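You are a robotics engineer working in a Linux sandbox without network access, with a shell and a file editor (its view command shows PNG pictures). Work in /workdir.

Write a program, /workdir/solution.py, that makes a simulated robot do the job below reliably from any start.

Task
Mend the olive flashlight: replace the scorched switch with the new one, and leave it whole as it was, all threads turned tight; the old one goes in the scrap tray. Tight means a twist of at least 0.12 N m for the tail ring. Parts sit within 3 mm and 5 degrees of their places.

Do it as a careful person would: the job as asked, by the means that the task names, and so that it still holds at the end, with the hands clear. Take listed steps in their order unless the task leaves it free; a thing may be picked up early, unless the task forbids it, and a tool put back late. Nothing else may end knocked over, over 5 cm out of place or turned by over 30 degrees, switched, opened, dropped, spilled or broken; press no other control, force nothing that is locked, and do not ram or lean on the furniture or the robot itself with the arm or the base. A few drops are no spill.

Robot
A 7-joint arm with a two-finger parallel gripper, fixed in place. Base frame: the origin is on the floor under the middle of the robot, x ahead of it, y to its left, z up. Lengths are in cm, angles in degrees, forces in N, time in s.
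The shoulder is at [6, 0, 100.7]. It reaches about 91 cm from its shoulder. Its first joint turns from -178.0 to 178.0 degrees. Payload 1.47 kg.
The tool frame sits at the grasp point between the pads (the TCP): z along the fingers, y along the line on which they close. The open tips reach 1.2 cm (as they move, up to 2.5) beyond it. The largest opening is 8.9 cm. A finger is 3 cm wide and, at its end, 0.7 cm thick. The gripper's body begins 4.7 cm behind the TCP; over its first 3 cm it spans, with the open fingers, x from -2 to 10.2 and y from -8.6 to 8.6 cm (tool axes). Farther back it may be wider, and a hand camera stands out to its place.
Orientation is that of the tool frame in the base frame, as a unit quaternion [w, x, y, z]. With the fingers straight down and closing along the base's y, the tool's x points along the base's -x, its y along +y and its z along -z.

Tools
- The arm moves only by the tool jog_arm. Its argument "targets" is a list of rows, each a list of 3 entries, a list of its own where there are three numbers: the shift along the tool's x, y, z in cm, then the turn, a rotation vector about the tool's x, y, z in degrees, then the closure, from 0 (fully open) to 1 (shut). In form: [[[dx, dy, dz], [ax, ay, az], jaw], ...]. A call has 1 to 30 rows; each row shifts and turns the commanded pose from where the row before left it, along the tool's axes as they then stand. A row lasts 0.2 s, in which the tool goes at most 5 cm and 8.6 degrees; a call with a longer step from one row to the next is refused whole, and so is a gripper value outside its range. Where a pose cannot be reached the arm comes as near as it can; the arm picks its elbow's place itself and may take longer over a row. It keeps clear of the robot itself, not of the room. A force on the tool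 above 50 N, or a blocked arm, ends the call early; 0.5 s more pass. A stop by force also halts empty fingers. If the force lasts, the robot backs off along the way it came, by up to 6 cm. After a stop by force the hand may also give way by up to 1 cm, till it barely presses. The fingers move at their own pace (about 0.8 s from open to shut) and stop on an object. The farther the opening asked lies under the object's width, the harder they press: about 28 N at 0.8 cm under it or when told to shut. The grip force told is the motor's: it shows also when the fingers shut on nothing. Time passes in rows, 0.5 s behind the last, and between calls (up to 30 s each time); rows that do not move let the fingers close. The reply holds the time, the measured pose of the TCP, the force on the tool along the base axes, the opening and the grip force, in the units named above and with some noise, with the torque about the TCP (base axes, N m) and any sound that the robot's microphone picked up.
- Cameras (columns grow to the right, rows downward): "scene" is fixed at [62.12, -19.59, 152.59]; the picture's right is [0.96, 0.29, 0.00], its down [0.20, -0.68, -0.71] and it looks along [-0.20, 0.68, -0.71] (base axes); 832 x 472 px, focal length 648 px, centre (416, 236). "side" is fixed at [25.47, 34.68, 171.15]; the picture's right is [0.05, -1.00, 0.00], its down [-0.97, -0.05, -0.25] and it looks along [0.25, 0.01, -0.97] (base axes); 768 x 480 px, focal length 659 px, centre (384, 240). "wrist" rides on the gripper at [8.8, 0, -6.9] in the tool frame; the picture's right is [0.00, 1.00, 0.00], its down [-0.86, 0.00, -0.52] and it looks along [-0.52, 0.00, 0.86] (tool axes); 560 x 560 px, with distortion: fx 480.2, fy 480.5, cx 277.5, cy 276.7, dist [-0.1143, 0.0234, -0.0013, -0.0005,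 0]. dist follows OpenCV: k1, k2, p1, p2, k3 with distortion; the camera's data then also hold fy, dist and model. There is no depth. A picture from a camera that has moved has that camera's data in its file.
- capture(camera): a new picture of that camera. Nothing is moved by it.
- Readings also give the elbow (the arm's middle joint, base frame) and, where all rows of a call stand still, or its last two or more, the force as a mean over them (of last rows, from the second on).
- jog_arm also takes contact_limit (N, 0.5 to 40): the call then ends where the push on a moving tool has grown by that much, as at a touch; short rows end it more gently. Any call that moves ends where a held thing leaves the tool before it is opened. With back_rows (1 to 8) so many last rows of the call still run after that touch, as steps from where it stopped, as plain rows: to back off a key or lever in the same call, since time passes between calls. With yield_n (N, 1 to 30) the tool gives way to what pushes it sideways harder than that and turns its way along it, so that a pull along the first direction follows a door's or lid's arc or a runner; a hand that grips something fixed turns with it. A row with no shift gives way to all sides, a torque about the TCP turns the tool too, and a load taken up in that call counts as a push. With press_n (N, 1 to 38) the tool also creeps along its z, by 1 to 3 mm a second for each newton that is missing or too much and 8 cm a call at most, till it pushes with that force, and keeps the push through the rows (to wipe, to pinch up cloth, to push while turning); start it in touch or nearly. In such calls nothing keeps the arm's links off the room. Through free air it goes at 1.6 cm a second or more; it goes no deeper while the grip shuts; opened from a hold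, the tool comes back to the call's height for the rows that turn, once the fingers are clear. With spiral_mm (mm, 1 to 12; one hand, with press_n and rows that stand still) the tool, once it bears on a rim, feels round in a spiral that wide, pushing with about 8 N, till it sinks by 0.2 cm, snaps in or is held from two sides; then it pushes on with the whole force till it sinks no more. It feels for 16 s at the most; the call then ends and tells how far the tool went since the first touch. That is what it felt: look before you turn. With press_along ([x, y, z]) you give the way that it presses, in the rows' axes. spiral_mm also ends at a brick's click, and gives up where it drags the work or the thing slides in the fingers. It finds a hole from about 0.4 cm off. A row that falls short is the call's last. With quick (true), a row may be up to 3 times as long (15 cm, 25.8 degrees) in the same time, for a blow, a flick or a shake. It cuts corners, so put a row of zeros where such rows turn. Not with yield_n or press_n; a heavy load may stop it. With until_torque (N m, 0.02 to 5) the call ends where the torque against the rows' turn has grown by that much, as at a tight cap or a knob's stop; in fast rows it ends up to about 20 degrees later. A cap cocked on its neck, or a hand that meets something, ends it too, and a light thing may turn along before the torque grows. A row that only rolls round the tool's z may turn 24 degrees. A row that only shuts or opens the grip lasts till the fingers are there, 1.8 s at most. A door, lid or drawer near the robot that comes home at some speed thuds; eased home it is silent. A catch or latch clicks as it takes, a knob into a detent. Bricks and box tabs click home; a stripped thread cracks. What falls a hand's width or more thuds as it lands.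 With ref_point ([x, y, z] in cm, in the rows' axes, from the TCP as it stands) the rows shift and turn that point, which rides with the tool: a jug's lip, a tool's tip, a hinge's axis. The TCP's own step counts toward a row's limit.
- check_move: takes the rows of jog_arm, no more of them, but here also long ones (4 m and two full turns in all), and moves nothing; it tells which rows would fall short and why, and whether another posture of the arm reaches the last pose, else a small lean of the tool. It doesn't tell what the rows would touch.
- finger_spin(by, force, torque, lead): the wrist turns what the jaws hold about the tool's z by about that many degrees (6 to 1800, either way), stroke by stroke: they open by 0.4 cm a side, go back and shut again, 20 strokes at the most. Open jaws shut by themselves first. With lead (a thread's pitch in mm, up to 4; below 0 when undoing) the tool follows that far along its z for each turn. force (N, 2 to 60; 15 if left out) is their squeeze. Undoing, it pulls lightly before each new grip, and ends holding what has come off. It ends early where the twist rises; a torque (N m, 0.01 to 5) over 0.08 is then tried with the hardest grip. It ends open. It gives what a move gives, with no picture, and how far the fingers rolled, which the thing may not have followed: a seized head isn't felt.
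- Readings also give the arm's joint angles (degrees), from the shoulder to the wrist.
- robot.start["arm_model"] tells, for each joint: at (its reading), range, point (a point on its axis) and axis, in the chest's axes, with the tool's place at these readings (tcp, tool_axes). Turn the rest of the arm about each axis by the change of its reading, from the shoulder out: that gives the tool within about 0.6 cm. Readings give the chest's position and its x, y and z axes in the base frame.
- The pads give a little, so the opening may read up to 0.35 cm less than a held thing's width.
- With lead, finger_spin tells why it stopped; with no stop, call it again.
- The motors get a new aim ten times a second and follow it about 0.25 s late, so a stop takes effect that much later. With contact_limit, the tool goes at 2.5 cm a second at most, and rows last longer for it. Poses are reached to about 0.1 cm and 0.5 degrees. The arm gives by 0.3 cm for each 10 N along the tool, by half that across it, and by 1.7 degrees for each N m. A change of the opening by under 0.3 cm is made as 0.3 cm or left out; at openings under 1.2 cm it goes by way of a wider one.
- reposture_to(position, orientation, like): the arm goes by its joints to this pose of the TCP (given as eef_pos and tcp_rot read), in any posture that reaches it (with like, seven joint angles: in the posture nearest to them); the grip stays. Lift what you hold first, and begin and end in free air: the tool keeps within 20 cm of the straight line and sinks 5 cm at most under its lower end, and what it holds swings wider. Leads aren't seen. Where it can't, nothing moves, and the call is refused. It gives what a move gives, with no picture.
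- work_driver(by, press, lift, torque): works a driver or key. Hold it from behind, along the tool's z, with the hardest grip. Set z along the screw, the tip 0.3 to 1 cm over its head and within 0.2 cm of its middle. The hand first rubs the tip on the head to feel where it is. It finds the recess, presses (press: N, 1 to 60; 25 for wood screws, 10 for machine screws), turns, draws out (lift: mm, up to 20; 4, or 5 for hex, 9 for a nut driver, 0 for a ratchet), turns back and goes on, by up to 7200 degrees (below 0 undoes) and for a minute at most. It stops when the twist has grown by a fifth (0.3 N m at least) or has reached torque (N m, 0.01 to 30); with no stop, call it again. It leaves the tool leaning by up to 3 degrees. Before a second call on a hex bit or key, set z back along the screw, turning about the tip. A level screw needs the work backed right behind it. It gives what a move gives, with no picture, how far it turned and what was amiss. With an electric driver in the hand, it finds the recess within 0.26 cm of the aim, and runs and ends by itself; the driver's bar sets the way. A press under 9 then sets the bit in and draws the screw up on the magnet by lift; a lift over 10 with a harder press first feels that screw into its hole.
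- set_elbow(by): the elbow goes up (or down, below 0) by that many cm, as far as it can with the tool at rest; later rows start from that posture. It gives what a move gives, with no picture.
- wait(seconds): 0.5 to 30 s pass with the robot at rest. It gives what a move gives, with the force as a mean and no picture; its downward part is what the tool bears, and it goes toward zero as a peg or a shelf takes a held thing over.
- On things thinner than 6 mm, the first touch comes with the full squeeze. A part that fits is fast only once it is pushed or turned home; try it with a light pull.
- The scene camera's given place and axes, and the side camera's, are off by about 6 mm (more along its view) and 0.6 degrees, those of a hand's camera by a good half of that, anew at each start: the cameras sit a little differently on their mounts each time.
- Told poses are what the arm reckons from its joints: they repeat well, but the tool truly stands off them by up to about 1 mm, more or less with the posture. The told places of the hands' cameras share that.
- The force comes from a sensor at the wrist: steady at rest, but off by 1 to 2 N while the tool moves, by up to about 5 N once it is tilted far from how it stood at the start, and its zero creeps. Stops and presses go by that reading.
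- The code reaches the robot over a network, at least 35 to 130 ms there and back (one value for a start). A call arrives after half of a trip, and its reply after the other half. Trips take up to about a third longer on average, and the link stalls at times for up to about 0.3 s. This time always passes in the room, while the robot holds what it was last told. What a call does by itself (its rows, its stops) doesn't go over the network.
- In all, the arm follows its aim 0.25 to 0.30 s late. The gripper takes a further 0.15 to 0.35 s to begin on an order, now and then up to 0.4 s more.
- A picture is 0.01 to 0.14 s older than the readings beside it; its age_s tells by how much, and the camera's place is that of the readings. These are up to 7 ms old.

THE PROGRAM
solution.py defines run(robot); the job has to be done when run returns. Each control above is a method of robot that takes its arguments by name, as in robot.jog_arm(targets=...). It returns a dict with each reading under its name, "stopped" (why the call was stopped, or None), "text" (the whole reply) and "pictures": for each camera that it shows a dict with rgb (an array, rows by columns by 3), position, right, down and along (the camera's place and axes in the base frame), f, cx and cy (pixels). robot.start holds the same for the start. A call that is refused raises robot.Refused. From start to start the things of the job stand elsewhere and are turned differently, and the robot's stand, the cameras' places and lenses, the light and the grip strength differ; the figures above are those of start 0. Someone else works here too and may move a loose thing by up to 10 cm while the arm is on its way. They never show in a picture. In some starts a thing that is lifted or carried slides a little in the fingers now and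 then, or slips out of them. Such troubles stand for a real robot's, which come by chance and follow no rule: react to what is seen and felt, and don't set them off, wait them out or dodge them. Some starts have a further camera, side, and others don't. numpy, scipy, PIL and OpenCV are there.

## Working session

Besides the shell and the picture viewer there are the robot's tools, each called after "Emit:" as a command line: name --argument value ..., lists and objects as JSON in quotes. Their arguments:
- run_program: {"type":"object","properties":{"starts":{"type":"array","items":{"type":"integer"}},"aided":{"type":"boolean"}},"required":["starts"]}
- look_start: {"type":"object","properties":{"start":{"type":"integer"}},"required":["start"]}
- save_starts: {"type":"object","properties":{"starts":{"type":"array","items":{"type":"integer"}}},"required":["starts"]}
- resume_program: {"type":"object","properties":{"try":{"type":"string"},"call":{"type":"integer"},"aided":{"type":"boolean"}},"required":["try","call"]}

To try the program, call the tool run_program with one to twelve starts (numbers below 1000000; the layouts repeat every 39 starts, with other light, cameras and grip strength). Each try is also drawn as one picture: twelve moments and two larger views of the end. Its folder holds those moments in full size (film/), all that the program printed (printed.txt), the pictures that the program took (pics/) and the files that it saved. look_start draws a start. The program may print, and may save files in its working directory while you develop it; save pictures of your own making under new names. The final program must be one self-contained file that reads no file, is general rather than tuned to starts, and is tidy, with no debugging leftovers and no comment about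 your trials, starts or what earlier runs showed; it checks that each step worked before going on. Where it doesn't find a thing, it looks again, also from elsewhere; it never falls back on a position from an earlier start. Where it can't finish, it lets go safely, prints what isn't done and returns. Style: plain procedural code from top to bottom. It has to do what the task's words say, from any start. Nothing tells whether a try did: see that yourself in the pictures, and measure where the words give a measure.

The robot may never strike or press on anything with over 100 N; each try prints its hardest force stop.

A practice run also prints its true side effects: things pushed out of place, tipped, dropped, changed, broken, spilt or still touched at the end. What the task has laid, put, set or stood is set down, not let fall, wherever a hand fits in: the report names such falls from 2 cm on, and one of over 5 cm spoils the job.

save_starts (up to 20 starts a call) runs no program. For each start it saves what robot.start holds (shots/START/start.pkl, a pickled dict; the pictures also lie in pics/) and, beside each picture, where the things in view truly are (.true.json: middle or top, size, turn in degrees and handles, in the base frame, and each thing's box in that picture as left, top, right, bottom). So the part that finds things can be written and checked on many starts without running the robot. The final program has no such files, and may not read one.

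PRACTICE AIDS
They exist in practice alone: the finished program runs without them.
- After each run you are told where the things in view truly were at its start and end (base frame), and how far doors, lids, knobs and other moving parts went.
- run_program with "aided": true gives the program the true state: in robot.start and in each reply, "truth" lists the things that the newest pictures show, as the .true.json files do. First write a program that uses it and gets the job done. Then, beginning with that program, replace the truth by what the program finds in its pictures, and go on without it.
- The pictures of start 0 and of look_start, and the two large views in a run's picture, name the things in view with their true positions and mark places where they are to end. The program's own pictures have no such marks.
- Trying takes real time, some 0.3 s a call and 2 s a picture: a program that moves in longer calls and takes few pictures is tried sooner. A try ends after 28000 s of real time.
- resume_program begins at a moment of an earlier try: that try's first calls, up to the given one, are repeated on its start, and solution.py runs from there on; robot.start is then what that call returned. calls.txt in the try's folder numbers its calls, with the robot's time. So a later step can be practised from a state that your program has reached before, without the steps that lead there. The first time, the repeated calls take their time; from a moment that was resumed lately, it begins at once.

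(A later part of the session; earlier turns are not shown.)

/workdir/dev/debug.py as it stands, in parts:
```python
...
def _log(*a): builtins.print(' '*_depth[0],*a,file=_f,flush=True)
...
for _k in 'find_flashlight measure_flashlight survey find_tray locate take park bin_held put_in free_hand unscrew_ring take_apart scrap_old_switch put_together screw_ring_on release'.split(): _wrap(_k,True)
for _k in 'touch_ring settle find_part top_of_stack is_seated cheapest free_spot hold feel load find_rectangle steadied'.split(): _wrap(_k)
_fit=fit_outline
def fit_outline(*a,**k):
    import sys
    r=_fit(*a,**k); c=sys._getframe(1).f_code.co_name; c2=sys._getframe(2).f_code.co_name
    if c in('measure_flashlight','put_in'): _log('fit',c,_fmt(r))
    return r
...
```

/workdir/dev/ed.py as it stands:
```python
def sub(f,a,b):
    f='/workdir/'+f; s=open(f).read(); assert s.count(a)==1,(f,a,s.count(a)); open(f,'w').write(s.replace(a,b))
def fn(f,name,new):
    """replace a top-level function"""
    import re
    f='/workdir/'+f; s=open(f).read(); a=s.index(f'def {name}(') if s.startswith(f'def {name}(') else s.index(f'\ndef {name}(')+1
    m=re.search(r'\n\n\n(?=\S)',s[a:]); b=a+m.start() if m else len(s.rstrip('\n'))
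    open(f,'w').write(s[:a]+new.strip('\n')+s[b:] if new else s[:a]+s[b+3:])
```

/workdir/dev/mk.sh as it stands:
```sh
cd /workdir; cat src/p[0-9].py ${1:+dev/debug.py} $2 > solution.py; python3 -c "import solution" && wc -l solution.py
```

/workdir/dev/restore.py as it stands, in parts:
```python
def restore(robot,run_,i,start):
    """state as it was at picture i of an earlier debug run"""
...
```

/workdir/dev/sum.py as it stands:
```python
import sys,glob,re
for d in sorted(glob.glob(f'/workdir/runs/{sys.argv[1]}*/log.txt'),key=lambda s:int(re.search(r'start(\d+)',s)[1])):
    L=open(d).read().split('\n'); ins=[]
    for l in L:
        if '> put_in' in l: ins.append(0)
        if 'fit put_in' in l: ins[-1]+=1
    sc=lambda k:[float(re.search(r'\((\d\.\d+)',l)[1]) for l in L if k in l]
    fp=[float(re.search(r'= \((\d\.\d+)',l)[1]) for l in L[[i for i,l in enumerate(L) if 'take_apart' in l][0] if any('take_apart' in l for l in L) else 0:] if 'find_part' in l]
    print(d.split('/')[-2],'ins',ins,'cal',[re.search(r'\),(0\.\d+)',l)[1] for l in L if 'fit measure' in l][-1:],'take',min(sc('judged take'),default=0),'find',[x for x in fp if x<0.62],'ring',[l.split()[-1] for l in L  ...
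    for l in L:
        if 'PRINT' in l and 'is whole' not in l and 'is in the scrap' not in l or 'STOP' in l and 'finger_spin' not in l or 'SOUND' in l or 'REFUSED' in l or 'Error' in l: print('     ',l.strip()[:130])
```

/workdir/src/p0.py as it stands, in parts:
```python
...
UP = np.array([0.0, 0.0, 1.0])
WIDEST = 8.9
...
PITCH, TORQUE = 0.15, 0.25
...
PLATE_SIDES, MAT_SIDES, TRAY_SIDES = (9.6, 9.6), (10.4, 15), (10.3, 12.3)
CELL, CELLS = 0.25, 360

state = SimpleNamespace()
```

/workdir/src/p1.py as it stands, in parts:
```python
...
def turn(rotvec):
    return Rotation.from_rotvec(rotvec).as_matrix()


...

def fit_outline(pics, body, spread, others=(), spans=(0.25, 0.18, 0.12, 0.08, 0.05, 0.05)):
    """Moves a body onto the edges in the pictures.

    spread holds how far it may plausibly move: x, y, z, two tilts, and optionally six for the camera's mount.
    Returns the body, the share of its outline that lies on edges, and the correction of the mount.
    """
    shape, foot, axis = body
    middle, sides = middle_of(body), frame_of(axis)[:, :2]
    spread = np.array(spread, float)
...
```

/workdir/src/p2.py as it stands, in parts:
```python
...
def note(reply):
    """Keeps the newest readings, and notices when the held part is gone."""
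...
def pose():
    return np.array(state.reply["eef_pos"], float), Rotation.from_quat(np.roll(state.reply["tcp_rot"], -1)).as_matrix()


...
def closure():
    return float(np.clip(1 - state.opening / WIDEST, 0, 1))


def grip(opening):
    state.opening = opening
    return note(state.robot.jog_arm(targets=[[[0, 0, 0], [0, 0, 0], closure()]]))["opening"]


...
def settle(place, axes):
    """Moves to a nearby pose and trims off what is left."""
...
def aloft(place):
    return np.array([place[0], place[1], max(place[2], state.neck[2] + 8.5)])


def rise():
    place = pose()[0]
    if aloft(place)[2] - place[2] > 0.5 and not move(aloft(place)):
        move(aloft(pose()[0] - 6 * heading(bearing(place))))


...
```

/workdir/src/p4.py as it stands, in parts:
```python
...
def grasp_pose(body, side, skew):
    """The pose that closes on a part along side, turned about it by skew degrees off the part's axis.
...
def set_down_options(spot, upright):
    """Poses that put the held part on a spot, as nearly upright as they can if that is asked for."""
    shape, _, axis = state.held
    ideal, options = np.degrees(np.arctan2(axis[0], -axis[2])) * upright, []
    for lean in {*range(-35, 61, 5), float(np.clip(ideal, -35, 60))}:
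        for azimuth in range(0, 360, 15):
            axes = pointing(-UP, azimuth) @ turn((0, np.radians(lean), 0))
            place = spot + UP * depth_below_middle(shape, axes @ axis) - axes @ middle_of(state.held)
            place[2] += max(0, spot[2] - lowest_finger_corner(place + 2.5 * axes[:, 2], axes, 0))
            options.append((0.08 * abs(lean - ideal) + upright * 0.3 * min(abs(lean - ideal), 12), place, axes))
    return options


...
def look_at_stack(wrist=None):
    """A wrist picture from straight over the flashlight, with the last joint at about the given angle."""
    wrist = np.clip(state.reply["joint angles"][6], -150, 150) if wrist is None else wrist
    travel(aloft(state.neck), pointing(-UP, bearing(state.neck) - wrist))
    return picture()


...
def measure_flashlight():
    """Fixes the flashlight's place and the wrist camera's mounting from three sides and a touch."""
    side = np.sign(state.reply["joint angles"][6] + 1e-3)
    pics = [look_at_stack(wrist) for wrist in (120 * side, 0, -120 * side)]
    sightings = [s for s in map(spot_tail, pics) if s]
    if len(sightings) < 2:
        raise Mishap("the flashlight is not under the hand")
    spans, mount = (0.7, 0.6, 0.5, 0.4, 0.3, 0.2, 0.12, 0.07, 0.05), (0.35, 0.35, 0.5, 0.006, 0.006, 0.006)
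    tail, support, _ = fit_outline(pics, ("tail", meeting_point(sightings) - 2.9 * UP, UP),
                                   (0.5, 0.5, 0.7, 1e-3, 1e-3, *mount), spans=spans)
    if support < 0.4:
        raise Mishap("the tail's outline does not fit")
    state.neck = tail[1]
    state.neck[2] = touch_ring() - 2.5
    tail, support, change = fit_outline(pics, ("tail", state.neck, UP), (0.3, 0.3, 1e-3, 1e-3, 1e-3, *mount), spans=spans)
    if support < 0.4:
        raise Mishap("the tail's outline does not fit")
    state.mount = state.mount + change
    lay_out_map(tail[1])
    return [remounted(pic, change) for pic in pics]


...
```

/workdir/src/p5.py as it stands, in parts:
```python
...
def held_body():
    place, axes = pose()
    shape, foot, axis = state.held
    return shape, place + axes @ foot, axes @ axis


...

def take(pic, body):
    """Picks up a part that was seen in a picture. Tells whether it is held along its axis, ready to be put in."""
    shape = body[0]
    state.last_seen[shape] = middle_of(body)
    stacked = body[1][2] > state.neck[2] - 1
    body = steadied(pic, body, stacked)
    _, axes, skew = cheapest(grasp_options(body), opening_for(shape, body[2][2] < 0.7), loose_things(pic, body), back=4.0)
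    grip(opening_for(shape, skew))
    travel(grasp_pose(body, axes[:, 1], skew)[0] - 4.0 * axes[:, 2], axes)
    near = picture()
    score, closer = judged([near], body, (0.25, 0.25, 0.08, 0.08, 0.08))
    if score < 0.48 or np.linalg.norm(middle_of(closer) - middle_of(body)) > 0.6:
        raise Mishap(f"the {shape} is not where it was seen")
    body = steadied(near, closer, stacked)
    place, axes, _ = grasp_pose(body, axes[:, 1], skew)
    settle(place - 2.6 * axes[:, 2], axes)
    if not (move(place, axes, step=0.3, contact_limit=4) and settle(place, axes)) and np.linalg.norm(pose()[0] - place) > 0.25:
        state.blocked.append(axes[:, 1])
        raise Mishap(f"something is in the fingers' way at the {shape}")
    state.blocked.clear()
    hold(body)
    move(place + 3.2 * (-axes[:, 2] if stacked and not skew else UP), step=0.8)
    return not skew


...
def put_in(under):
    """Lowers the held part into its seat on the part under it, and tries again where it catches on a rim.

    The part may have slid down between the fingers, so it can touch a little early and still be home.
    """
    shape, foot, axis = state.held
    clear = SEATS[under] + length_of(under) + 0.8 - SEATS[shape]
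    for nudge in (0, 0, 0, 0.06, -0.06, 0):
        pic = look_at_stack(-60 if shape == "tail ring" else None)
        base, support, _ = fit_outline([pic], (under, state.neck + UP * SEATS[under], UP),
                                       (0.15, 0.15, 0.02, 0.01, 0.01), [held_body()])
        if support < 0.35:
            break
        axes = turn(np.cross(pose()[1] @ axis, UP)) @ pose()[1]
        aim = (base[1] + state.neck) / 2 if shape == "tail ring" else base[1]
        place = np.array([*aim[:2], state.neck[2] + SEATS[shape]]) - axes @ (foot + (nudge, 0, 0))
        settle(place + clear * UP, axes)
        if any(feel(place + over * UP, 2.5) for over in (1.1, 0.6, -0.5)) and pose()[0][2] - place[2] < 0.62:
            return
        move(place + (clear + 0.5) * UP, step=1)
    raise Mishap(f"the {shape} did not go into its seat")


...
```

```bash
cd /workdir; tail -3 runs/017_start55/calls.txt; python3 - <<'EOF'
import sys; sys.path.insert(0,'dev')
from ed import *
sub('src/p5.py','def take(pic, body):','''def foot_in_hand(pic):
    """Where the held part shows across the tool's axis, whether or not it has slid down between the fingers."""
    place, axes = pose()
    own = SimpleNamespace(**{**vars(pic), "eye": (pic.eye - place) @ axes, "axes": axes.T @ pic.axes})
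    shape, foot, axis = state.held
    fits = [fit_outline([own], (shape, foot + slide * UP, axis), (0.06, 0.08, 0.15, 0.015, 0.015), spans=FINE_SPANS)
            for slide in (0, 0.25, 0.5, 0.75)]
    (_, seen, _), support, _ = max(fits, key=lambda fit: fit[1])
    return foot + np.clip(seen - foot, -0.12, 0.12) * (1, 1, 0) * (0.8 if support > 0.3 else 0)


def take(pic, body):''')
sub('src/p5.py','- axes @ (foot + (nudge, 0, 0))','- axes @ (foot + (nudge, 0, 0))')
sub('src/p5.py','    shape, foot, axis = state.held\n    clear =','    shape, _, axis = state.held\n    clear =')
sub('src/p5.py','''        axes = turn(np.cross(pose()[1] @ axis, UP)) @ pose()[1]
''','''        foot, axes = foot_in_hand(pic), turn(np.cross(pose()[1] @ axis, UP)) @ pose()[1]
''')
sub('src/p0.py','CELL, CELLS = 0.25, 360\n','''CELL, CELLS = 0.25, 360

# How far from an outline its edges are sought, round by round of a fit.
FINE_SPANS = (0.15, 0.1, 0.07, 0.05)
SPANS = (0.25, 0.18, 0.12, 0.08, 0.05, 0.05)
WIDE_SPANS = (0.7, 0.6, 0.5, 0.4, 0.3, 0.2, 0.12, 0.07, 0.05)
''')
sub('src/p1.py','spans=(0.25, 0.18, 0.12, 0.08, 0.05, 0.05)','spans=SPANS')
sub('src/p4.py','spans, mount = (0.7, 0.6, 0.5, 0.4, 0.3, 0.2, 0.12, 0.07, 0.05), (0.35, 0.35, 0.5, 0.006, 0.006, 0.006)','spans, mount = WIDE_SPANS, (0.35, 0.35, 0.5, 0.006, 0.006, 0.006)')
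sub('dev/debug.py',"'touch_ring settle","'touch_ring foot_in_hand settle")
EOF
cat > dev/e2.py <<'EOF'
def twist(step,n,lim):
    out=[]; r0=pose()[1]
    for i in range(n):
        r=note(state.robot.jog_arm(targets=[[[0,0,0],[0,0,step],1.0]]+[[[0,0,0],[0,0,0],1.0]]*2))
        out.append(round(r['moment'][2],2))
        if 'heard' in r['text'] or abs(out[-1])>lim: break
    return out
def experiment(robot):
    restore(robot,'017_start55',-1,16)
    def grab():
        grip(5.0); look_at_stack(0)
        place, axes, _ = grasp_pose(("tail ring", state.neck, UP), pose()[1][:, 1], 0); settle(place,axes)
        _log('M0',[note(state.robot.wait(seconds=0.5))['moment'][2] for _ in range(4)]); grip(0)
    grab(); _log('TW undo',twist(-1,25,2))
    r=note(state.robot.finger_spin(by=1800, force=20, torque=TORQUE, lead=10 * PITCH)); _log(r['text'][:600])
    grab(); _log('TW on',twist(2,60,1.6))
EOF
sh dev/mk.sh d "dev/restore.py dev/e2.py"
```

```text
270 465.7 s jog_arm
271 467.2 s reposture_to
272 467.3 s capture
1333 solution.py
```

Emit:
resume_program --try "017_start55" --call 272

```text
start 55: the program ran to its end; ended at 617 s after 109 calls; force stops 0; side effects: ts ring is still touched; picture: runs/018_start55/film.png
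truly, at the start (base frame, cm): new switch middle [46.3, 42.9, 77.1], turned 3.0 degrees; switch boot middle [61.9, 28.0, 90.4], turned -45.0 degrees; tail ring middle [61.9, 28.0, 89.1], turned -45.0 degrees; scrap top [70.4, 16.4, 76.5], turned -52.0 degrees; repair board middle [52.6, 35.8, 76.8], turned -52.0 degrees; olive flashlight middle [61.9, 28.0, 82.8], turned -45.0 degrees
truly, at the end (base frame, cm): new switch middle [61.8, 27.9, 88.9], turned -22.0 degrees; switch boot middle [61.9, 28.0, 90.4], turned -43.0 degrees; tail ring middle [61.9, 28.0, 89.1], turned 112.0 degrees; scorched switch middle [70.5, 16.5, 77.5], turned -44.0 degrees; scrap top [70.4, 16.4, 76.5], turned -52.0 degrees; olive flashlight middle [61.9, 28.0, 82.8], turned -46.0 degrees; repair board middle [52.6, 35.8, 76.8], turned -52.0 degrees; scrap tray middle [70.4, 16.4, 77.3], turned -52.0 degrees; alcohol bottle cap middle [85.5, 31.1, 89.4], turned -35.0 degrees; alcohol bottle middle [85.5, 31.1, 83.0], turned -35.0 degrees; soldering iron cord middle [70.2, 49.1, 76.7]; lab beaker middle [86.3, 41.8, 80.8], turned -45.0 degrees; fume fan switch middle [90.7, 30.2, 77.8], turned to -12.0 degrees (shut -12.0, open 12.0); solder station heat dial middle [80.6, 50.8, 79.5], turned to -120.0 degrees (shut -120.0, open 120.0); solder station power switch middle [83.5, 49.1, 79.4], turned to -12.0 degrees (shut -12.0, open 12.0); fume fan middle [96.9, 30.4, 84.5], turned -135.0 degrees
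truly, parts that move: fume fan rotor turns from 0 (shut) to 360 (open) degrees: 0 at the start, 0 to 0 on the way, 0 at the end; solder station heat dial turns from -120 (shut) to 120 (open) degrees: -120 at the start, -120 to -120 on the way, -120 at the end; solder station power switch turns from -12 (shut) to 12 (open) degrees: -12 at the start, -12 to -12 on the way, -12 at the end; fume fan switch turns from -12 (shut) to 12 (open) degrees: -12 at the start, -12 to -12 on the way, -12 at the end; top drawer unit drawer slides from 0 (shut) to 455 (open) mm: 0 at the start, 0 to 0 on the way, 0 at the end
```

```bash
cd /workdir; grep -v settle runs/018*/log.txt | cut -c1-700
```

```text
 pic0 wrist [61.79 27.94 96.39] op 5.0
 M0 [0.0, 0.01, 0.01, 0.01]
 TW undo [-0.04, -0.21, -0.18, -0.21, -0.2, -0.21, -0.19, -0.23, -0.21, -0.2, -0.17, -0.18, -0.16, -0.16, -0.16, -0.14, -0.13, -0.13, -0.12, -0.11, -0.11, -0.08, -0.09, -0.06, -0.07]
 STOP finger_spin 526.4 [61.82, 27.91, 90.77] the twist at the wrist rose to the torque asked for 27.0 [-0.03, 0.0, 0.01]
 time_s: 526.4
eef_pos: [61.82, 27.91, 90.77]
tcp_rot: [-0.001, 0.773, 0.635, 0.003]
contact_force: [0.0, 0.1, 0.5]
mean force: [0.37, 0.47, 0.45]
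moment: [-0.03, 0.0, 0.01]
opening: 5.41
finger_force: 0.1
joint angles: [18.6, 33.1, 10.6, 81.6, -6.1, 65.4, -48.8]
elbow: [25.0, 7.4, 122.41]
chest position: [0.0, -0.0, 100.7]
chest axes: [[1.0, 0.0, 0.0], [0.0, 1.0, 0.0], [0.0, 0.0, 1.0]]
fingers rolled: 27.0
strokes: 2
stopped: the twist at the wrist rose to the torque asked for
 pic1 wrist [61.79 27.85 96.44] op 5.0
 M0 [0.0, 0.01, 0.0, 0.0]
 TW on [0.05, 0.26, 0.25, 0.18, 0.18, 0.08, 0.31, 0.36, 0.49, 0.41, 0.36, 0.33, 0.27, 0.26, 0.25, 0.21, 0.12, 0.33, 0.4, 0.47, 0.54, 0.38, 0.34, 0.25, 0.24, 0.23, 0.19, 0.09, 0.3, 0.37, 0.44, 0.5, 0.42, 0.35, 0.3, 0.27, 0.22, 0.17, 0.15, 0.21, 0.36, 0.45, 0.49, 0.41, 0.37, 0.3, 0.3, 0.25, 0.21, 0.18, 0.1, 0.32, 0.41, 0.46, 0.43, 0.35, 0.33, 0.27, 0.25, 0.21]
```

```bash
cd /workdir; cat > dev/chaos.py <<'EOF'

# ======== development: let parts fall on purpose
import random
_travel=travel; _drops=[0]; _rng=[None]
def travel(place,axes):
    if _rng[0] is None: _rng[0]=random.Random(int(abs(state.neck[0]*1000+state.mount[0]*1e5)))
    R=_rng[0]
    if state.held and _drops[0]<DROPS and R.random()<0.3:
        _drops[0]+=1; p0=pose()[0]; mode=R.random()
        if mode<0.25: goal=p0+(aloft(p0)-p0)*R.random()
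        else: rise(); p0=pose()[0]; goal=p0+(aloft(place)-p0)*R.random()
        n=int(np.linalg.norm(goal-p0)/2)+1; d=((goal-p0)/n@pose()[1]).tolist(); c=closure(); o=float(np.clip(1-(state.reply['opening']+0.8)/WIDEST,0,1))
        rows=[[d,[0,0,0],c if i<n-3 else o] for i in range(n)]+[[[0,0,0],[0,0,0],o]]*4
        _log('CHAOS',state.held[0],'at',goal,'neck',state.neck)
        state.robot.jog_arm(targets=rows[-30:]); note(state.robot.jog_arm(targets=[[[0,0,0],[0,0,0],c]]))
    _travel(place,axes)
DROPS=3
_locate=locate
def locate(shape):
    n={'boot':'switch boot','spacer':'switch spacer','old switch':'scorched switch'}.get(shape,shape)
    try: return _locate(shape)
    finally:
        t=[p['T'][n] for p in _pics if n in p['T']][-1:]
        _log('TRUE',shape,*[(x['centre'],x['tilt']) for x in t])
EOF
sed -i "s/or 'SOUND' in l or/or 'CHAOS' in l or 'TRUE' in l and not l.endswith(', 0)') or/; s/and 'finger_spin' not in l or/and 'finger_spin' not in l and 'left the tool' not in l or/; s/'PRINT' in l and/'PRINT' in l and 'slipped' not in l and/" dev/sum.py
sed -i "s/^def print(\*a): .*/def print(*a):\n    _log('PRINT',*a)\n    if 'not done' in str(a[0]): builtins.print(state.reply['time_s'],*a)/" dev/debug.py
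sh dev/mk.sh d dev/chaos.py
```

```text
1317 solution.py
```

Emit:
run_program --starts '[5,7,8,13,14,16,17,19,20,22]' --aided true

```text
start 5: the program ran to its end; ended at 528 s after 306 calls; force stops 0; side effects: none; picture: runs/019_start5/film.png
truly, at the start (base frame, cm): new switch middle [46.0, 39.7, 77.1], turned 104.0 degrees; switch boot middle [51.2, 45.6, 90.4], turned -45.0 degrees; tail ring middle [51.2, 45.6, 89.1], turned -45.0 degrees; scrap top [58.3, 35.5, 76.5], turned -59.0 degrees; olive flashlight middle [51.2, 45.6, 82.8], turned -45.0 degrees
truly, at the end (base frame, cm): new switch middle [51.2, 45.7, 88.9], turned 103.0 degrees; switch boot middle [51.2, 45.6, 90.4], turned -126.0 degrees; tail ring middle [51.3, 45.6, 89.1], turned 142.0 degrees; scorched switch middle [58.3, 35.7, 77.5], turned -29.0 degrees; scrap top [58.3, 35.5, 76.5], turned -59.0 degrees; olive flashlight middle [51.3, 45.6, 82.8], turned -46.0 degrees; scrap tray middle [58.3, 35.5, 77.3], turned -59.0 degrees; alcohol bottle cap middle [74.9, 48.8, 89.4], turned -35.0 degrees; alcohol bottle middle [74.9, 48.8, 83.0], turned -35.0 degrees; fume fan switch middle [80.1, 47.9, 77.8], turned to -12.0 degrees (shut -12.0, open 12.0); fume fan rotor middle [86.0, 48.4, 86.2], turned to 0.0 degrees (shut 0.0, open 360.0); fume fan middle [86.2, 48.1, 84.5], turned -135.0 degrees; lab beaker middle [75.6, 59.4, 80.8], turned -45.0 degrees; repair board middle [40.3, 59.9, 76.8], turned -32.0 degrees; soldering iron cord middle [59.6, 67.0, 76.7]; solder station power switch middle [72.9, 66.8, 79.4], turned to -12.0 degrees (shut -12.0, open 12.0)
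truly, parts that move: solder station heat dial turns from -120 (shut) to 120 (open) degrees: -120 at the start, -120 to -120 on the way, -120 at the end; fume fan switch turns from -12 (shut) to 12 (open) degrees: -12 at the start, -12 to -12 on the way, -12 at the end; solder station power switch turns from -12 (shut) to 12 (open) degrees: -12 at the start, -12 to -12 on the way, -12 at the end; fume fan rotor turns from 0 (shut) to 360 (open) degrees: 0 at the start, 0 to 0 on the way, 0 at the end; top drawer unit drawer slides from 0 (shut) to 455 (open) mm: 0 at the start, 0 to 0 on the way, 0 at the end

start 7: the program ran to its end; ended at 404 s after 238 calls; force stops 0; side effects: ts new on the floor; ts old was dropped, not set down; picture: runs/019_start7/film.png
truly, at the start (base frame, cm): new switch middle [56.8, 15.9, 77.1], turned -48.0 degrees; switch boot middle [58.3, 24.4, 90.4], turned -45.0 degrees; tail ring middle [58.3, 24.4, 89.1], turned -45.0 degrees; scrap top [67.4, 10.2, 76.5], turned -41.0 degrees; repair board middle [47.7, 36.9, 76.8], turned -14.0 degrees; olive flashlight middle [58.3, 24.4, 82.8], turned -45.0 degrees; solder spool middle [52.1, 59.7, 78.2], turned -15.0 degrees; nail brush middle [42.0, 65.4, 77.8], turned -40.0 degrees; soldering iron middle [65.3, 61.1, 80.7], turned 45.0 degrees; soldering iron cord middle [66.7, 45.6, 76.7]
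truly, at the end (base frame, cm): new switch middle [44.9, -6.3, 0.9], turned -83.0 degrees; switch spacer middle [56.3, 36.3, 76.7], turned -44.0 degrees; switch boot middle [51.7, 39.6, 77.4], turned -28.0 degrees; tail ring middle [46.5, 34.8, 77.9], turned 82.0 degrees; scorched switch middle [62.6, 9.8, 77.4], turned -96.0 degrees; scrap top [67.4, 10.2, 76.5], turned -41.0 degrees; repair board middle [47.7, 36.9, 76.8], turned -14.0 degrees; olive flashlight middle [58.3, 24.4, 82.8], turned -44.0 degrees; solder spool middle [52.1, 59.7, 78.2], turned -15.0 degrees; soldering iron middle [65.3, 61.1, 80.7], turned 45.0 degrees; soldering iron cord middle [66.7, 45.6, 76.7]; nail brush middle [42.0, 65.4, 77.8], turned -40.0 degrees; soldering iron stand middle [65.0, 60.8, 78.8], turned -45.0 degrees; alcohol bottle cap middle [82.0, 27.6, 89.4], turned -35.0 degrees; solder station heat dial middle [77.1, 47.3, 79.5], turned to -120.0 degrees (shut -120.0, open 120.0); led board middle [57.2, 68.6, 76.2], turned 35.0 degrees
truly, parts that move: solder station heat dial turns from -120 (shut) to 120 (open) degrees: -120 at the start, -120 to -120 on the way, -120 at the end; fume fan rotor turns from 0 (shut) to 360 (open) degrees: 0 at the start, 0 to 0 on the way, 0 at the end; solder station power switch turns from -12 (shut) to 12 (open) degrees: -12 at the start, -12 to -12 on the way, -12 at the end; fume fan switch turns from -12 (shut) to 12 (open) degrees: -12 at the start, -12 to -12 on the way, -12 at the end; top drawer unit drawer slides from 0 (shut) to 455 (open) mm: 0 at the start, 0 to 0 on the way, 0 at the end; hot plate power switch turns from -12 (shut) to 12 (open) degrees: -12 at the start, -12 to -12 on the way, -12 at the end; hot plate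 plus key slides from 0 (shut) to 2 (open) mm: -0 at the start, -0 to -0 on the way, -0 at the end
403.6 not done: the flashlight is not back together
403.6 not done: the old switch is not in the scrap tray

start 8: the program ran to its end; ended at 418 s after 260 calls; force stops 0; side effects: ts boot on the floor; ts old was dropped, not set down; picture: runs/019_start8/film.png
truly, at the start (base frame, cm): new switch middle [63.4, 21.9, 77.1], turned -49.0 degrees; switch boot middle [65.4, 31.5, 90.4], turned -45.0 degrees; tail ring middle [65.4, 31.5, 89.1], turned -45.0 degrees; scrap top [75.3, 16.7, 76.5], turned -58.0 degrees
truly, at the end (base frame, cm): new switch middle [65.4, 31.5, 88.9], turned -5.0 degrees; switch spacer middle [65.4, 31.5, 89.3], turned -91.0 degrees; switch boot middle [0.3, 179.1, 0.9], turned 11.0 degrees; tail ring middle [93.5, 28.8, 77.9], turned -21.0 degrees; scorched switch middle [72.1, 14.6, 77.4], turned 104.0 degrees; scrap top [75.3, 16.7, 76.5], turned -58.0 degrees; olive flashlight middle [65.4, 31.5, 82.8], turned -44.0 degrees; alcohol bottle cap middle [89.1, 34.7, 89.4], turned -35.0 degrees; scrap tray middle [75.3, 16.7, 77.3], turned -58.0 degrees; repair board middle [54.4, 46.0, 76.8], turned -22.0 degrees; alcohol bottle middle [89.1, 34.7, 83.0], turned -35.0 degrees; soldering iron cord middle [73.7, 52.6, 76.7]; lab beaker middle [89.8, 45.3, 80.8], turned -45.0 degrees; solder station heat dial middle [84.1, 54.4, 79.5], turned to -120.0 degrees (shut -120.0, open 120.0); fume fan rotor middle [100.1, 34.3, 86.2], turned to 0.0 degrees (shut 0.0, open 360.0); fume fan middle [100.4, 34.0, 84.5], turned -135.0 degrees
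truly, parts that move: solder station heat dial turns from -120 (shut) to 120 (open) degrees: -120 at the start, -120 to -120 on the way, -120 at the end; fume fan rotor turns from 0 (shut) to 360 (open) degrees: 0 at the start, 0 to 0 on the way, 0 at the end; top drawer unit drawer slides from 0 (shut) to 455 (open) mm: 0 at the start, 0 to 0 on the way, 0 at the end; fume fan switch turns from -12 (shut) to 12 (open) degrees: -12 at the start, -12 to -12 on the way, -12 at the end; solder station power switch turns from -12 (shut) to 12 (open) degrees: -12 at the start, -12 to -12 on the way, -12 at the end
 24)
  File "solution.py", line 1100, in persist
    if step():
       ~~~~^^
  File "solution.py", line 1247, in g
    try: r=f(*a,**k)
           ~^^^^^^^^
  File "solution.py", line 1199, in put_together
    pic, body = locate(shape)
                ~~~~~~^^^^^^^
  File "solution.py", line 1314, in locate
    try: return _locate(shape)
                ~~~~~~~^^^^^^^
  File "solution.py", line 1247, in g
    try: r=f(*a,**k)
           ~^^^^^^^^
  File "solution.py", line 913, in locate
    first = on_floor(state.last_seen[shape])
                     ~~~~~~~~~~~~~~~^^^^^^^
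KeyError: 'boot'

start 13: the program ran to its end; ended at 585 s after 343 calls; force stops 0; side effects: ts old was dropped, not set down; picture: runs/019_start13/film.png
truly, at the start (base frame, cm): new switch middle [61.0, 41.0, 77.1], turned 105.0 degrees; switch boot middle [51.3, 38.6, 90.4], turned -45.0 degrees; tail ring middle [51.3, 38.6, 89.1], turned -45.0 degrees; scrap top [64.4, 29.6, 76.5], turned -75.0 degrees
truly, at the end (base frame, cm): switch boot middle [51.2, 38.5, 90.4], turned -40.0 degrees; tail ring middle [51.2, 38.6, 89.1], turned 141.0 degrees; scorched switch middle [73.1, 32.1, 77.0], turned 23.0 degrees; scrap top [66.1, 29.4, 76.5], turned -74.0 degrees; alcohol bottle cap middle [74.9, 41.7, 89.4], turned -35.0 degrees; scrap tray middle [66.1, 29.4, 77.3], turned -74.0 degrees; alcohol bottle middle [74.9, 41.7, 83.0], turned -35.0 degrees; olive flashlight middle [51.2, 38.6, 82.8], turned -45.0 degrees; fume fan rotor middle [86.0, 41.3, 86.2], turned to 0.0 degrees (shut 0.0, open 360.0); fume fan middle [86.3, 41.0, 84.5], turned -135.0 degrees; fume fan switch middle [80.1, 40.9, 77.8], turned to -12.0 degrees (shut -12.0, open 12.0); lab beaker middle [75.6, 52.4, 80.8], turned -45.0 degrees; repair board middle [45.4, 51.6, 76.8], turned -46.0 degrees; soldering iron cord middle [59.6, 59.7, 76.7]; red plug middle [91.2, 9.2, 74.6], turned -45.0 degrees; solder station middle [74.2, 67.2, 79.5], turned -45.0 degrees
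truly, parts that move: fume fan rotor turns from 0 (shut) to 360 (open) degrees: 0 at the start, 0 to 0 on the way, 0 at the end; solder station heat dial turns from -120 (shut) to 120 (open) degrees: -120 at the start, -120 to -120 on the way, -120 at the end; solder station power switch turns from -12 (shut) to 12 (open) degrees: -12 at the start, -12 to -12 on the way, -12 at the end; fume fan switch turns from -12 (shut) to 12 (open) degrees: -12 at the start, -12 to -12 on the way, -12 at the end; top drawer unit drawer slides from 0 (shut) to 455 (open) mm: 0 at the start, 0 to 0 on the way, 0 at the end
585.1 not done: the old switch is not in the scrap tray

start 14: the program ran to its end; ended at 880 s after 542 calls; force stops 0; side effects: none; picture: runs/019_start14/film.png
truly, at the start (base frame, cm): new switch middle [57.9, 39.0, 77.1], turned -125.0 degrees; switch boot middle [58.3, 24.4, 90.4], turned -45.0 degrees; tail ring middle [58.3, 24.4, 89.1], turned -45.0 degrees; scrap top [71.9, 18.2, 76.5], turned -23.0 degrees; olive flashlight middle [58.3, 24.4, 82.8], turned -45.0 degrees; repair board middle [46.3, 34.2, 76.8], turned -44.0 degrees
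truly, at the end (base frame, cm): new switch middle [58.3, 24.4, 88.9], turned -142.0 degrees; switch boot middle [58.3, 24.4, 90.4], turned 81.0 degrees; tail ring middle [58.3, 24.4, 89.1], turned -94.0 degrees; scorched switch middle [71.8, 18.6, 77.5], turned -74.0 degrees; scrap top [71.9, 18.2, 76.5], turned -23.0 degrees; alcohol bottle cap middle [82.0, 27.6, 89.4], turned -35.0 degrees; olive flashlight middle [58.3, 24.4, 82.8], turned -45.0 degrees; scrap tray middle [71.9, 18.2, 77.3], turned -23.0 degrees; alcohol bottle middle [82.0, 27.6, 83.0], turned -35.0 degrees; fume fan rotor middle [93.0, 27.2, 86.2], turned to 0.0 degrees (shut 0.0, open 360.0); fume fan middle [93.3, 26.9, 84.5], turned -135.0 degrees; lab beaker middle [82.7, 38.2, 80.8], turned -45.0 degrees; repair board middle [46.3, 34.3, 76.8], turned -44.0 degrees; soldering iron cord middle [66.7, 45.6, 76.7]; solder station power switch middle [80.0, 45.6, 79.4], turned to -12.0 degrees (shut -12.0, open 12.0); solder station heat dial middle [77.1, 47.3, 79.5], turned to -120.0 degrees (shut -120.0, open 120.0)
truly, parts that move: solder station heat dial turns from -120 (shut) to 120 (open) degrees: -120 at the start, -120 to -120 on the way, -120 at the end; fume fan rotor turns from 0 (shut) to 360 (open) degrees: 0 at the start, 0 to 0 on the way, 0 at the end; solder station power switch turns from -12 (shut) to 12 (open) degrees: -12 at the start, -12 to -12 on the way, -12 at the end; top drawer unit drawer slides from 0 (shut) to 455 (open) mm: 0 at the start, 0 to 0 on the way, 0 at the end

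start 16: the program ran to its end; ended at 377 s after 256 calls; force stops 0; side effects: ts boot on the floor; picture: runs/019_start16/film.png
truly, at the start (base frame, cm): new switch middle [46.3, 42.9, 77.1], turned 3.0 degrees; switch boot middle [61.9, 28.0, 90.4], turned -45.0 degrees; tail ring middle [61.9, 28.0, 89.1], turned -45.0 degrees; scrap top [70.4, 16.4, 76.5], turned -52.0 degrees; repair board middle [52.6, 35.8, 76.8], turned -52.0 degrees; olive flashlight middle [61.9, 28.0, 82.8], turned -45.0 degrees; solder spool middle [55.6, 63.3, 78.2], turned -15.0 degrees; nail brush middle [45.6, 69.0, 77.8], turned -40.0 degrees
truly, at the end (base frame, cm): new switch middle [61.8, 28.0, 88.9], turned -18.0 degrees; switch spacer middle [61.8, 28.0, 89.3], turned 92.0 degrees; switch boot middle [33.2, -29.7, 0.9], turned -80.0 degrees; tail ring middle [51.3, 38.4, 78.5], turned 14.0 degrees; scorched switch middle [70.3, 16.6, 77.5], turned -59.0 degrees; scrap top [70.4, 16.4, 76.5], turned -52.0 degrees; olive flashlight middle [61.9, 28.0, 82.8], turned -44.0 degrees; scrap tray middle [70.4, 16.4, 77.3], turned -52.0 degrees; alcohol bottle cap middle [85.5, 31.1, 89.4], turned -35.0 degrees; alcohol bottle middle [85.5, 31.1, 83.0], turned -35.0 degrees; fume fan rotor middle [96.6, 30.7, 86.2], turned to 0.0 degrees (shut 0.0, open 360.0); fume fan switch middle [90.7, 30.2, 77.8], turned to -12.0 degrees (shut -12.0, open 12.0); fume fan middle [96.9, 30.4, 84.5], turned -135.0 degrees; repair board middle [52.6, 35.8, 76.8], turned -52.0 degrees; lab beaker middle [86.3, 41.8, 80.8], turned -45.0 degrees; soldering iron cord middle [70.2, 49.1, 76.7]
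truly, parts that move: solder station heat dial turns from -120 (shut) to 120 (open) degrees: -120 at the start, -120 to -120 on the way, -120 at the end; fume fan rotor turns from 0 (shut) to 360 (open) degrees: 0 at the start, 0 to 0 on the way, 0 at the end; solder station power switch turns from -12 (shut) to 12 (open) degrees: -12 at the start, -12 to -12 on the way, -12 at the end; fume fan switch turns from -12 (shut) to 12 (open) degrees: -12 at the start, -12 to -12 on the way, -12 at the end; top drawer unit drawer slides from 0 (shut) to 455 (open) mm: 0 at the start, 0 to 0 on the way, 0 at the end
376.5 not done: the flashlight is not back together

start 17: the program ran to its end; ended at 492 s after 295 calls; force stops 0; side effects: none; picture: runs/019_start17/film.png
truly, at the start (base frame, cm): new switch middle [34.5, 58.8, 77.1], turned 93.0 degrees; switch boot middle [54.8, 42.1, 90.4], turned -45.0 degrees; tail ring middle [54.8, 42.1, 89.1], turned -45.0 degrees; scrap top [69.2, 32.0, 76.5], turned -70.0 degrees; olive flashlight middle [54.8, 42.1, 82.8], turned -45.0 degrees; repair board middle [43.8, 51.6, 76.8], turned -48.0 degrees
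truly, at the end (base frame, cm): 
truly, parts that move: fume fan rotor turns from 0 (shut) to 360 (open) degrees: 0 at the start, 0 to 0 on the way, 0 at the end; solder station heat dial turns from -120 (shut) to 120 (open) degrees: -120 at the start, -120 to -120 on the way, -120 at the end; solder station power switch turns from -12 (shut) to 12 (open) degrees: -12 at the start, -12 to -12 on the way, -12 at the end; top drawer unit drawer slides from 0 (shut) to 455 (open) mm: 0 at the start, 0 to 0 on the way, 0 at the end; fume fan switch turns from -12 (shut) to 12 (open) degrees: -12 at the start, -12 to -12 on the way, -12 at the end
492.3 not done: the flashlight is not back together

start 19: the program ran to its end; ended at 517 s after 287 calls; force stops 0; side effects: none; picture: runs/019_start19/film.png
truly, at the start (base frame, cm): new switch middle [38.5, 40.9, 77.1], turned -126.0 degrees; switch boot middle [44.2, 31.5, 90.4], turned -45.0 degrees; tail ring middle [44.2, 31.5, 89.1], turned -45.0 degrees; scrap top [56.4, 19.3, 76.5], turned -30.0 degrees; olive flashlight middle [44.2, 31.5, 82.8], turned -45.0 degrees; scrap tray middle [56.4, 19.3, 77.3], turned -30.0 degrees; alcohol bottle cap middle [67.9, 34.7, 89.4], turned -35.0 degrees
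truly, at the end (base frame, cm): new switch middle [44.2, 31.5, 88.9], turned -123.0 degrees; switch boot middle [44.2, 31.5, 90.4], turned -54.0 degrees; tail ring middle [44.2, 31.5, 89.1], turned 135.0 degrees; scorched switch middle [56.4, 19.7, 77.5], turned -74.0 degrees; scrap top [56.4, 19.3, 76.5], turned -30.0 degrees; alcohol bottle cap middle [67.9, 34.7, 89.4], turned -35.0 degrees; scrap tray middle [56.4, 19.3, 77.3], turned -30.0 degrees; olive flashlight middle [44.2, 31.5, 82.8], turned -45.0 degrees; alcohol bottle middle [67.9, 34.7, 83.0], turned -35.0 degrees; fume fan middle [79.2, 34.0, 84.5], turned -135.0 degrees; lab beaker middle [68.6, 45.3, 80.8], turned -45.0 degrees; solder station power switch middle [65.9, 52.6, 79.4], turned to -12.0 degrees (shut -12.0, open 12.0); soldering iron cord middle [52.5, 52.6, 76.7]; solder station heat dial middle [62.9, 54.4, 79.5], turned to -120.0 degrees (shut -120.0, open 120.0); red plug middle [84.1, 2.2, 74.6], turned -45.0 degrees; repair board middle [33.2, 44.9, 76.8], turned -15.0 degrees
truly, parts that move: fume fan rotor turns from 0 (shut) to 360 (open) degrees: 0 at the start, 0 to 0 on the way, 0 at the end; solder station heat dial turns from -120 (shut) to 120 (open) degrees: -120 at the start, -120 to -120 on the way, -120 at the end; solder station power switch turns from -12 (shut) to 12 (open) degrees: -12 at the start, -12 to -12 on the way, -12 at the end

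start 20: the program ran to its end; ended at 386 s after 228 calls; force stops 0; side effects: ts old on the floor; ts new on the floor; ts old was dropped, not set down; picture: runs/019_start20/film.png
truly, at the start (base frame, cm): new switch middle [52.7, 32.8, 77.1], turned -55.0 degrees; switch boot middle [58.3, 38.6, 90.4], turned -45.0 degrees; tail ring middle [58.3, 38.6, 89.1], turned -45.0 degrees; scrap top [72.9, 32.2, 76.5], turned -56.0 degrees
truly, at the end (base frame, cm): new switch middle [-4.2, -47.4, 1.0], turned 0.0 degrees; switch spacer middle [46.3, 50.9, 77.3], turned -134.0 degrees; switch boot middle [50.8, 48.2, 77.4], turned 8.0 degrees; tail ring middle [43.6, 45.9, 77.9], turned 63.0 degrees; scrap top [72.9, 32.2, 76.5], turned -56.0 degrees; repair board middle [48.1, 48.5, 76.8], turned -36.0 degrees; olive flashlight middle [58.3, 38.6, 82.8], turned -44.0 degrees; solder spool middle [52.1, 73.9, 78.2], turned -15.0 degrees; soldering iron cord middle [66.7, 59.7, 76.7]; soldering iron middle [65.3, 75.3, 80.7], turned 45.0 degrees; nail brush middle [42.0, 79.6, 77.8], turned -40.0 degrees; alcohol bottle cap middle [82.0, 41.8, 89.4], turned -35.0 degrees; soldering iron stand middle [65.0, 75.0, 78.8], turned -45.0 degrees; solder station heat dial middle [77.1, 61.4, 79.5], turned to -120.0 degrees (shut -120.0, open 120.0); solder station power switch middle [80.0, 59.7, 79.4], turned to -12.0 degrees (shut -12.0, open 12.0); scrap tray middle [72.9, 32.2, 77.3], turned -56.0 degrees
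truly, parts that move: solder station heat dial turns from -120 (shut) to 120 (open) degrees: -120 at the start, -120 to -120 on the way, -120 at the end; fume fan rotor turns from 0 (shut) to 360 (open) degrees: 0 at the start, 0 to 0 on the way, 0 at the end; solder station power switch turns from -12 (shut) to 12 (open) degrees: -12 at the start, -12 to -12 on the way, -12 at the end; top drawer unit drawer slides from 0 (shut) to 455 (open) mm: 0 at the start, 0 to 0 on the way, 0 at the end; fume fan switch turns from -12 (shut) to 12 (open) degrees: -12 at the start, -12 to -12 on the way, -12 at the end
385.8 not done: the flashlight is not back together
385.8 not done: the old switch is not in the scrap tray

start 22: the program ran to its end; ended at 622 s after 376 calls; force stops 0; side effects: none; picture: runs/019_start22/film.png
truly, at the start (base frame, cm): new switch middle [37.3, 55.7, 77.1], turned -129.0 degrees; switch boot middle [58.3, 38.6, 90.4], turned -45.0 degrees; tail ring middle [58.3, 38.6, 89.1], turned -45.0 degrees; scrap top [70.8, 31.3, 76.5], turned -64.0 degrees
truly, at the end (base frame, cm): new switch middle [58.3, 38.6, 88.9], turned 53.0 degrees; switch boot middle [58.3, 38.6, 90.4], turned -47.0 degrees; tail ring middle [58.3, 38.5, 89.1], turned -74.0 degrees; scorched switch middle [71.3, 31.5, 77.5], turned -50.0 degrees; scrap top [70.9, 31.3, 76.5], turned -64.0 degrees; alcohol bottle cap middle [82.0, 41.8, 89.4], turned -35.0 degrees; olive flashlight middle [58.3, 38.5, 82.8], turned -45.0 degrees; scrap tray middle [70.9, 31.3, 77.3], turned -64.0 degrees; alcohol bottle middle [82.0, 41.8, 83.0], turned -35.0 degrees; fume fan rotor middle [93.0, 41.3, 86.2], turned to 0.0 degrees (shut 0.0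, open 360.0); fume fan switch middle [87.2, 40.9, 77.8], turned to -12.0 degrees (shut -12.0, open 12.0); fume fan middle [93.3, 41.0, 84.5], turned -135.0 degrees; lab beaker middle [82.7, 52.4, 80.8], turned -45.0 degrees; repair board middle [47.6, 46.8, 76.8], turned -44.0 degrees; soldering iron cord middle [66.7, 59.7, 76.7]; solder station power switch middle [80.0, 59.7, 79.4], turned to -12.0 degrees (shut -12.0, open 12.0)
truly, parts that move: solder station heat dial turns from -120 (shut) to 120 (open) degrees: -120 at the start, -120 to -120 on the way, -120 at the end; fume fan rotor turns from 0 (shut) to 360 (open) degrees: 0 at the start, 0 to 0 on the way, 0 at the end; fume fan switch turns from -12 (shut) to 12 (open) degrees: -12 at the start, -12 to -12 on the way, -12 at the end; solder station power switch turns from -12 (shut) to 12 (open) degrees: -12 at the start, -12 to -12 on the way, -12 at the end
```

```bash
cd /workdir; python3 dev/sum.py 019 | sed 's/ rect.*//' | cut -c1-120
```

```text
019_start5 ins [1, 1, 1, 1] cal ['0.67'] take 0.71 find [] ring ['90.39', '90.41']
      CHAOS boot at [38.34 56.27 98.86] neck [51.2  45.71 87.89]
      CHAOS spacer at [41.16 57.   97.21] neck [51.2  45.71 87.89]
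      TRUE boot ([48.3, 73.3, 76.8], 180)
      CHAOS boot at [42.45 63.96 97.68] neck [51.18 45.63 87.89]
019_start7 ins [0] cal ['0.63'] take 0.62 find [0.43, 0.4, 0.42, 0.44, 0.45, 0.41, 0.41, 0.0, 0.0, 0.0, 0.0, 0.0, 0.0, 0
      CHAOS tail ring at [46.74 35.32 98.13] neck [58.4  24.46 87.98]
      CHAOS old switch at [67.39 10.83 98.08] neck [58.4  24.46 87.98]
      TRUE old switch ([62.6, 9.8, 77.4], 119)
      PRINT the old switch was not found
      CHAOS new switch at [58.32 24.13 96.48] neck [58.38 24.48 87.98]
      TRUE new switch ([44.9, -6.3, 0.9], 119)
      PRINT the new switch was not found
      TRUE old switch ([62.6, 9.8, 77.4], 119)
      PRINT the old switch was not found
      PRINT not done: the flashlight is not back together
      PRINT not done: the old switch is not in the scrap tray
019_start8 ins [0, 1, 1] cal ['0.66'] take 0.14 find [0.0, 0.0, 0.0, 0.55, 0.0, 0.0, 0.0, 0.0, 0.39, 0.35, 0.0, 0.0, 0.0
      CHAOS tail ring at [62.82 35.01 97.06] neck [65.5  31.53 87.95]
      CHAOS old switch at [71.19 16.47 99.89] neck [65.5  31.53 87.95]
      TRUE old switch ([72.1, 14.6, 77.4], 143)
      PRINT the old switch is not where it was seen
      TRUE old switch ([72.1, 14.6, 77.4], 143)
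      PRINT the old switch was not found
      CHAOS new switch at [64.87 28.52 96.44] neck [65.47 31.52 87.95]
      TRUE boot ([0.3, 179.1, 0.9], 113)
      KeyError: 'boot'
019_start13 ins [1, 1, 1, 1] cal ['0.64'] take 0.55 find [0.56, 0.57, 0.51, 0.54, 0.44, 0.57, 0.57, 0.56, 0.55, 0.55, 0.
      CHAOS tail ring at [45.18 51.33 98.82] neck [51.31 38.54 87.94]
      CHAOS boot at [49.88 41.58 96.84] neck [51.31 38.54 87.94]
      CHAOS old switch at [64.64 29.59 97.16] neck [51.31 38.54 87.94]
      PRINT something is in the fingers' way at the old switch
      PRINT something is in the fingers' way at the old switch
      TRUE old switch ([73.1, 32.1, 77.0], 119)
      PRINT the hand finds no room or reach
      PRINT the hand finds no room or reach
      PRINT the hand finds no room or reach
      PRINT the hand finds no room or reach
      PRINT the hand finds no room or reach
      PRINT the hand finds no room or reach
      PRINT the hand finds no room or reach
      PRINT the hand finds no room or reach
      PRINT not done: the old switch is not in the scrap tray
019_start14 ins [1, 1, 1, 6, 1] cal ['0.68'] take 0.26 find [0.5] ring ['90.46', '90.46']
      CHAOS tail ring at [48.73 32.3  98.49] neck [58.38 24.38 87.96]
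      CHAOS boot at [46.75 33.99 98.95] neck [58.38 24.38 87.96]
      TRUE boot ([50.7, 26.0, 76.8], 180)
      PRINT the boot is not where it was seen
      TRUE boot ([50.7, 26.0, 76.8], 180)
      PRINT the boot is not where it was seen
      TRUE boot ([50.7, 26.0, 76.8], 180)
      PRINT the boot is not where it was seen
      TRUE boot ([50.7, 26.0, 76.8], 180)
      PRINT the boot is not where it was seen
      TRUE boot ([50.7, 26.0, 76.8], 180)
      TRUE boot ([39.8, 31.7, 77.6], 115)
      CHAOS boot at [40.01 31.75 83.34] neck [58.39 24.36 87.96]
      TRUE boot ([40.1, 31.6, 77.4], 180)
      TRUE boot ([40.4, 31.8, 77.4], 180)
      TRUE boot ([40.6, 31.5, 77.4], 180)
      TRUE boot ([41.4, 32.2, 77.6], 115)
      TRUE tail ring ([50.8, 30.7, 77.8], 18)
      PRINT the tail ring did not go into its seat
019_start16 ins [1, 1] cal ['0.61'] take 0.12 find [0.0, 0.0, 0.0, 0.0, 0.0, 0.0, 0.0, 0.0, 0.0] ring ['90.39']
      CHAOS tail ring at [52.21 35.68 98.64] neck [61.84 28.03 87.89]
      CHAOS boot at [56.61 32.52 97.7 ] neck [61.84 28.03 87.89]
      CHAOS spacer at [61.76 28.11 96.32] neck [61.84 28.03 87.89]
      PRINT the spacer is not where it was seen
      PRINT the spacer is not where it was seen
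      TRUE boot ([33.2, -29.7, 0.9], 115)
      PRINT the boot was not found
      PRINT not done: the flashlight is not back together
019_start17 ins [0] cal ['0.63'] take 0.5 find [0.52, 0.55, 0.47, 0.0, 0.0, 0.49, 0.0, 0.0, 0.5, 0.0, 0.44, 0.0, 0.0, 0.
      CHAOS spacer at [47.61 48.21 98.09] neck [54.73 42.05 87.99]
      CHAOS new switch at [46.73 48.6  96.48] neck [54.73 42.04 87.99]
      TRUE new switch ([44.6, 44.2, 77.1], 33)
      PRINT something is in the fingers' way at the new switch
      TRUE new switch ([44.6, 44.2, 77.1], 33)
      PRINT something is in the fingers' way at the new switch
      TRUE new switch ([44.6, 44.2, 77.1], 33)
      PRINT something is in the fingers' way at the new switch
      TRUE new switch ([44.6, 44.2, 77.1], 33)
      CHAOS new switch at [43.56 47.13 97.19] neck [54.73 42.04 87.99]
      TRUE new switch ([43.1, 46.1, 77.6], 119)
      TRUE new switch ([46.0, 44.8, 77.0], 119)
      PRINT the new switch was not found
      PRINT not done: the flashlight is not back together
019_start19 ins [1, 0, 1, 1, 1] cal ['0.63'] take 0.63 find [0.61] ring ['90.50', '90.51']
      CHAOS tail ring at [35.87 41.71 98.42] neck [44.21 31.5  88.  ]
      CHAOS spacer at [33.35 44.92 98.76] neck [44.21 31.5  88.  ]
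      TRUE new switch ([41.7, 43.8, 77.1], 33)
      CHAOS spacer at [38.27 38.77 96.51] neck [44.24 31.49 88.  ]
      TRUE tail ring ([38.7, 40.5, 77.7], 12)
019_start20 ins [0] cal ['0.67'] take 0.68 find [0.0, 0.0, 0.0, 0.38, 0.0, 0.0, 0.0, 0.42, 0.0, 0.0, 0.0, 0.0, 0.0, 0.0,
      CHAOS boot at [49.83 46.9  98.52] neck [58.39 38.57 87.96]
      CHAOS old switch at [64.37 34.1  98.43] neck [58.39 38.57 87.96]
      PRINT the old switch was not found
      CHAOS new switch at [56.33 36.48 96.46] neck [58.37 38.59 87.96]
      TRUE new switch ([-4.2, -47.4, 1.0], 33)
      PRINT the new switch was not found
      PRINT the old switch was not found
      PRINT not done: the flashlight is not back together
      PRINT not done: the old switch is not in the scrap tray
019_start22 ins [1, 1, 1, 0, 1] cal ['0.62'] take 0.54 find [0.59, 0.41, 0.0, 0.0, 0.52, 0.53] ring ['90.49', '90.49']
      CHAOS tail ring at [56.89 39.62 96.81] neck [58.29 38.53 87.99]
      CHAOS spacer at [50.78 44.27 98.24] neck [58.29 38.53 87.99]
      CHAOS old switch at [58.35 38.59 95.15] neck [58.29 38.53 87.99]
      TRUE new switch ([31.7, 55.6, 77.1], 33)
      TRUE tail ring ([52.5, 40.8, 77.9], 160)
      TRUE tail ring ([47.6, 47.0, 97.3], 177)
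      TRUE tail ring ([42.1, 44.6, 78.5], 90)
```

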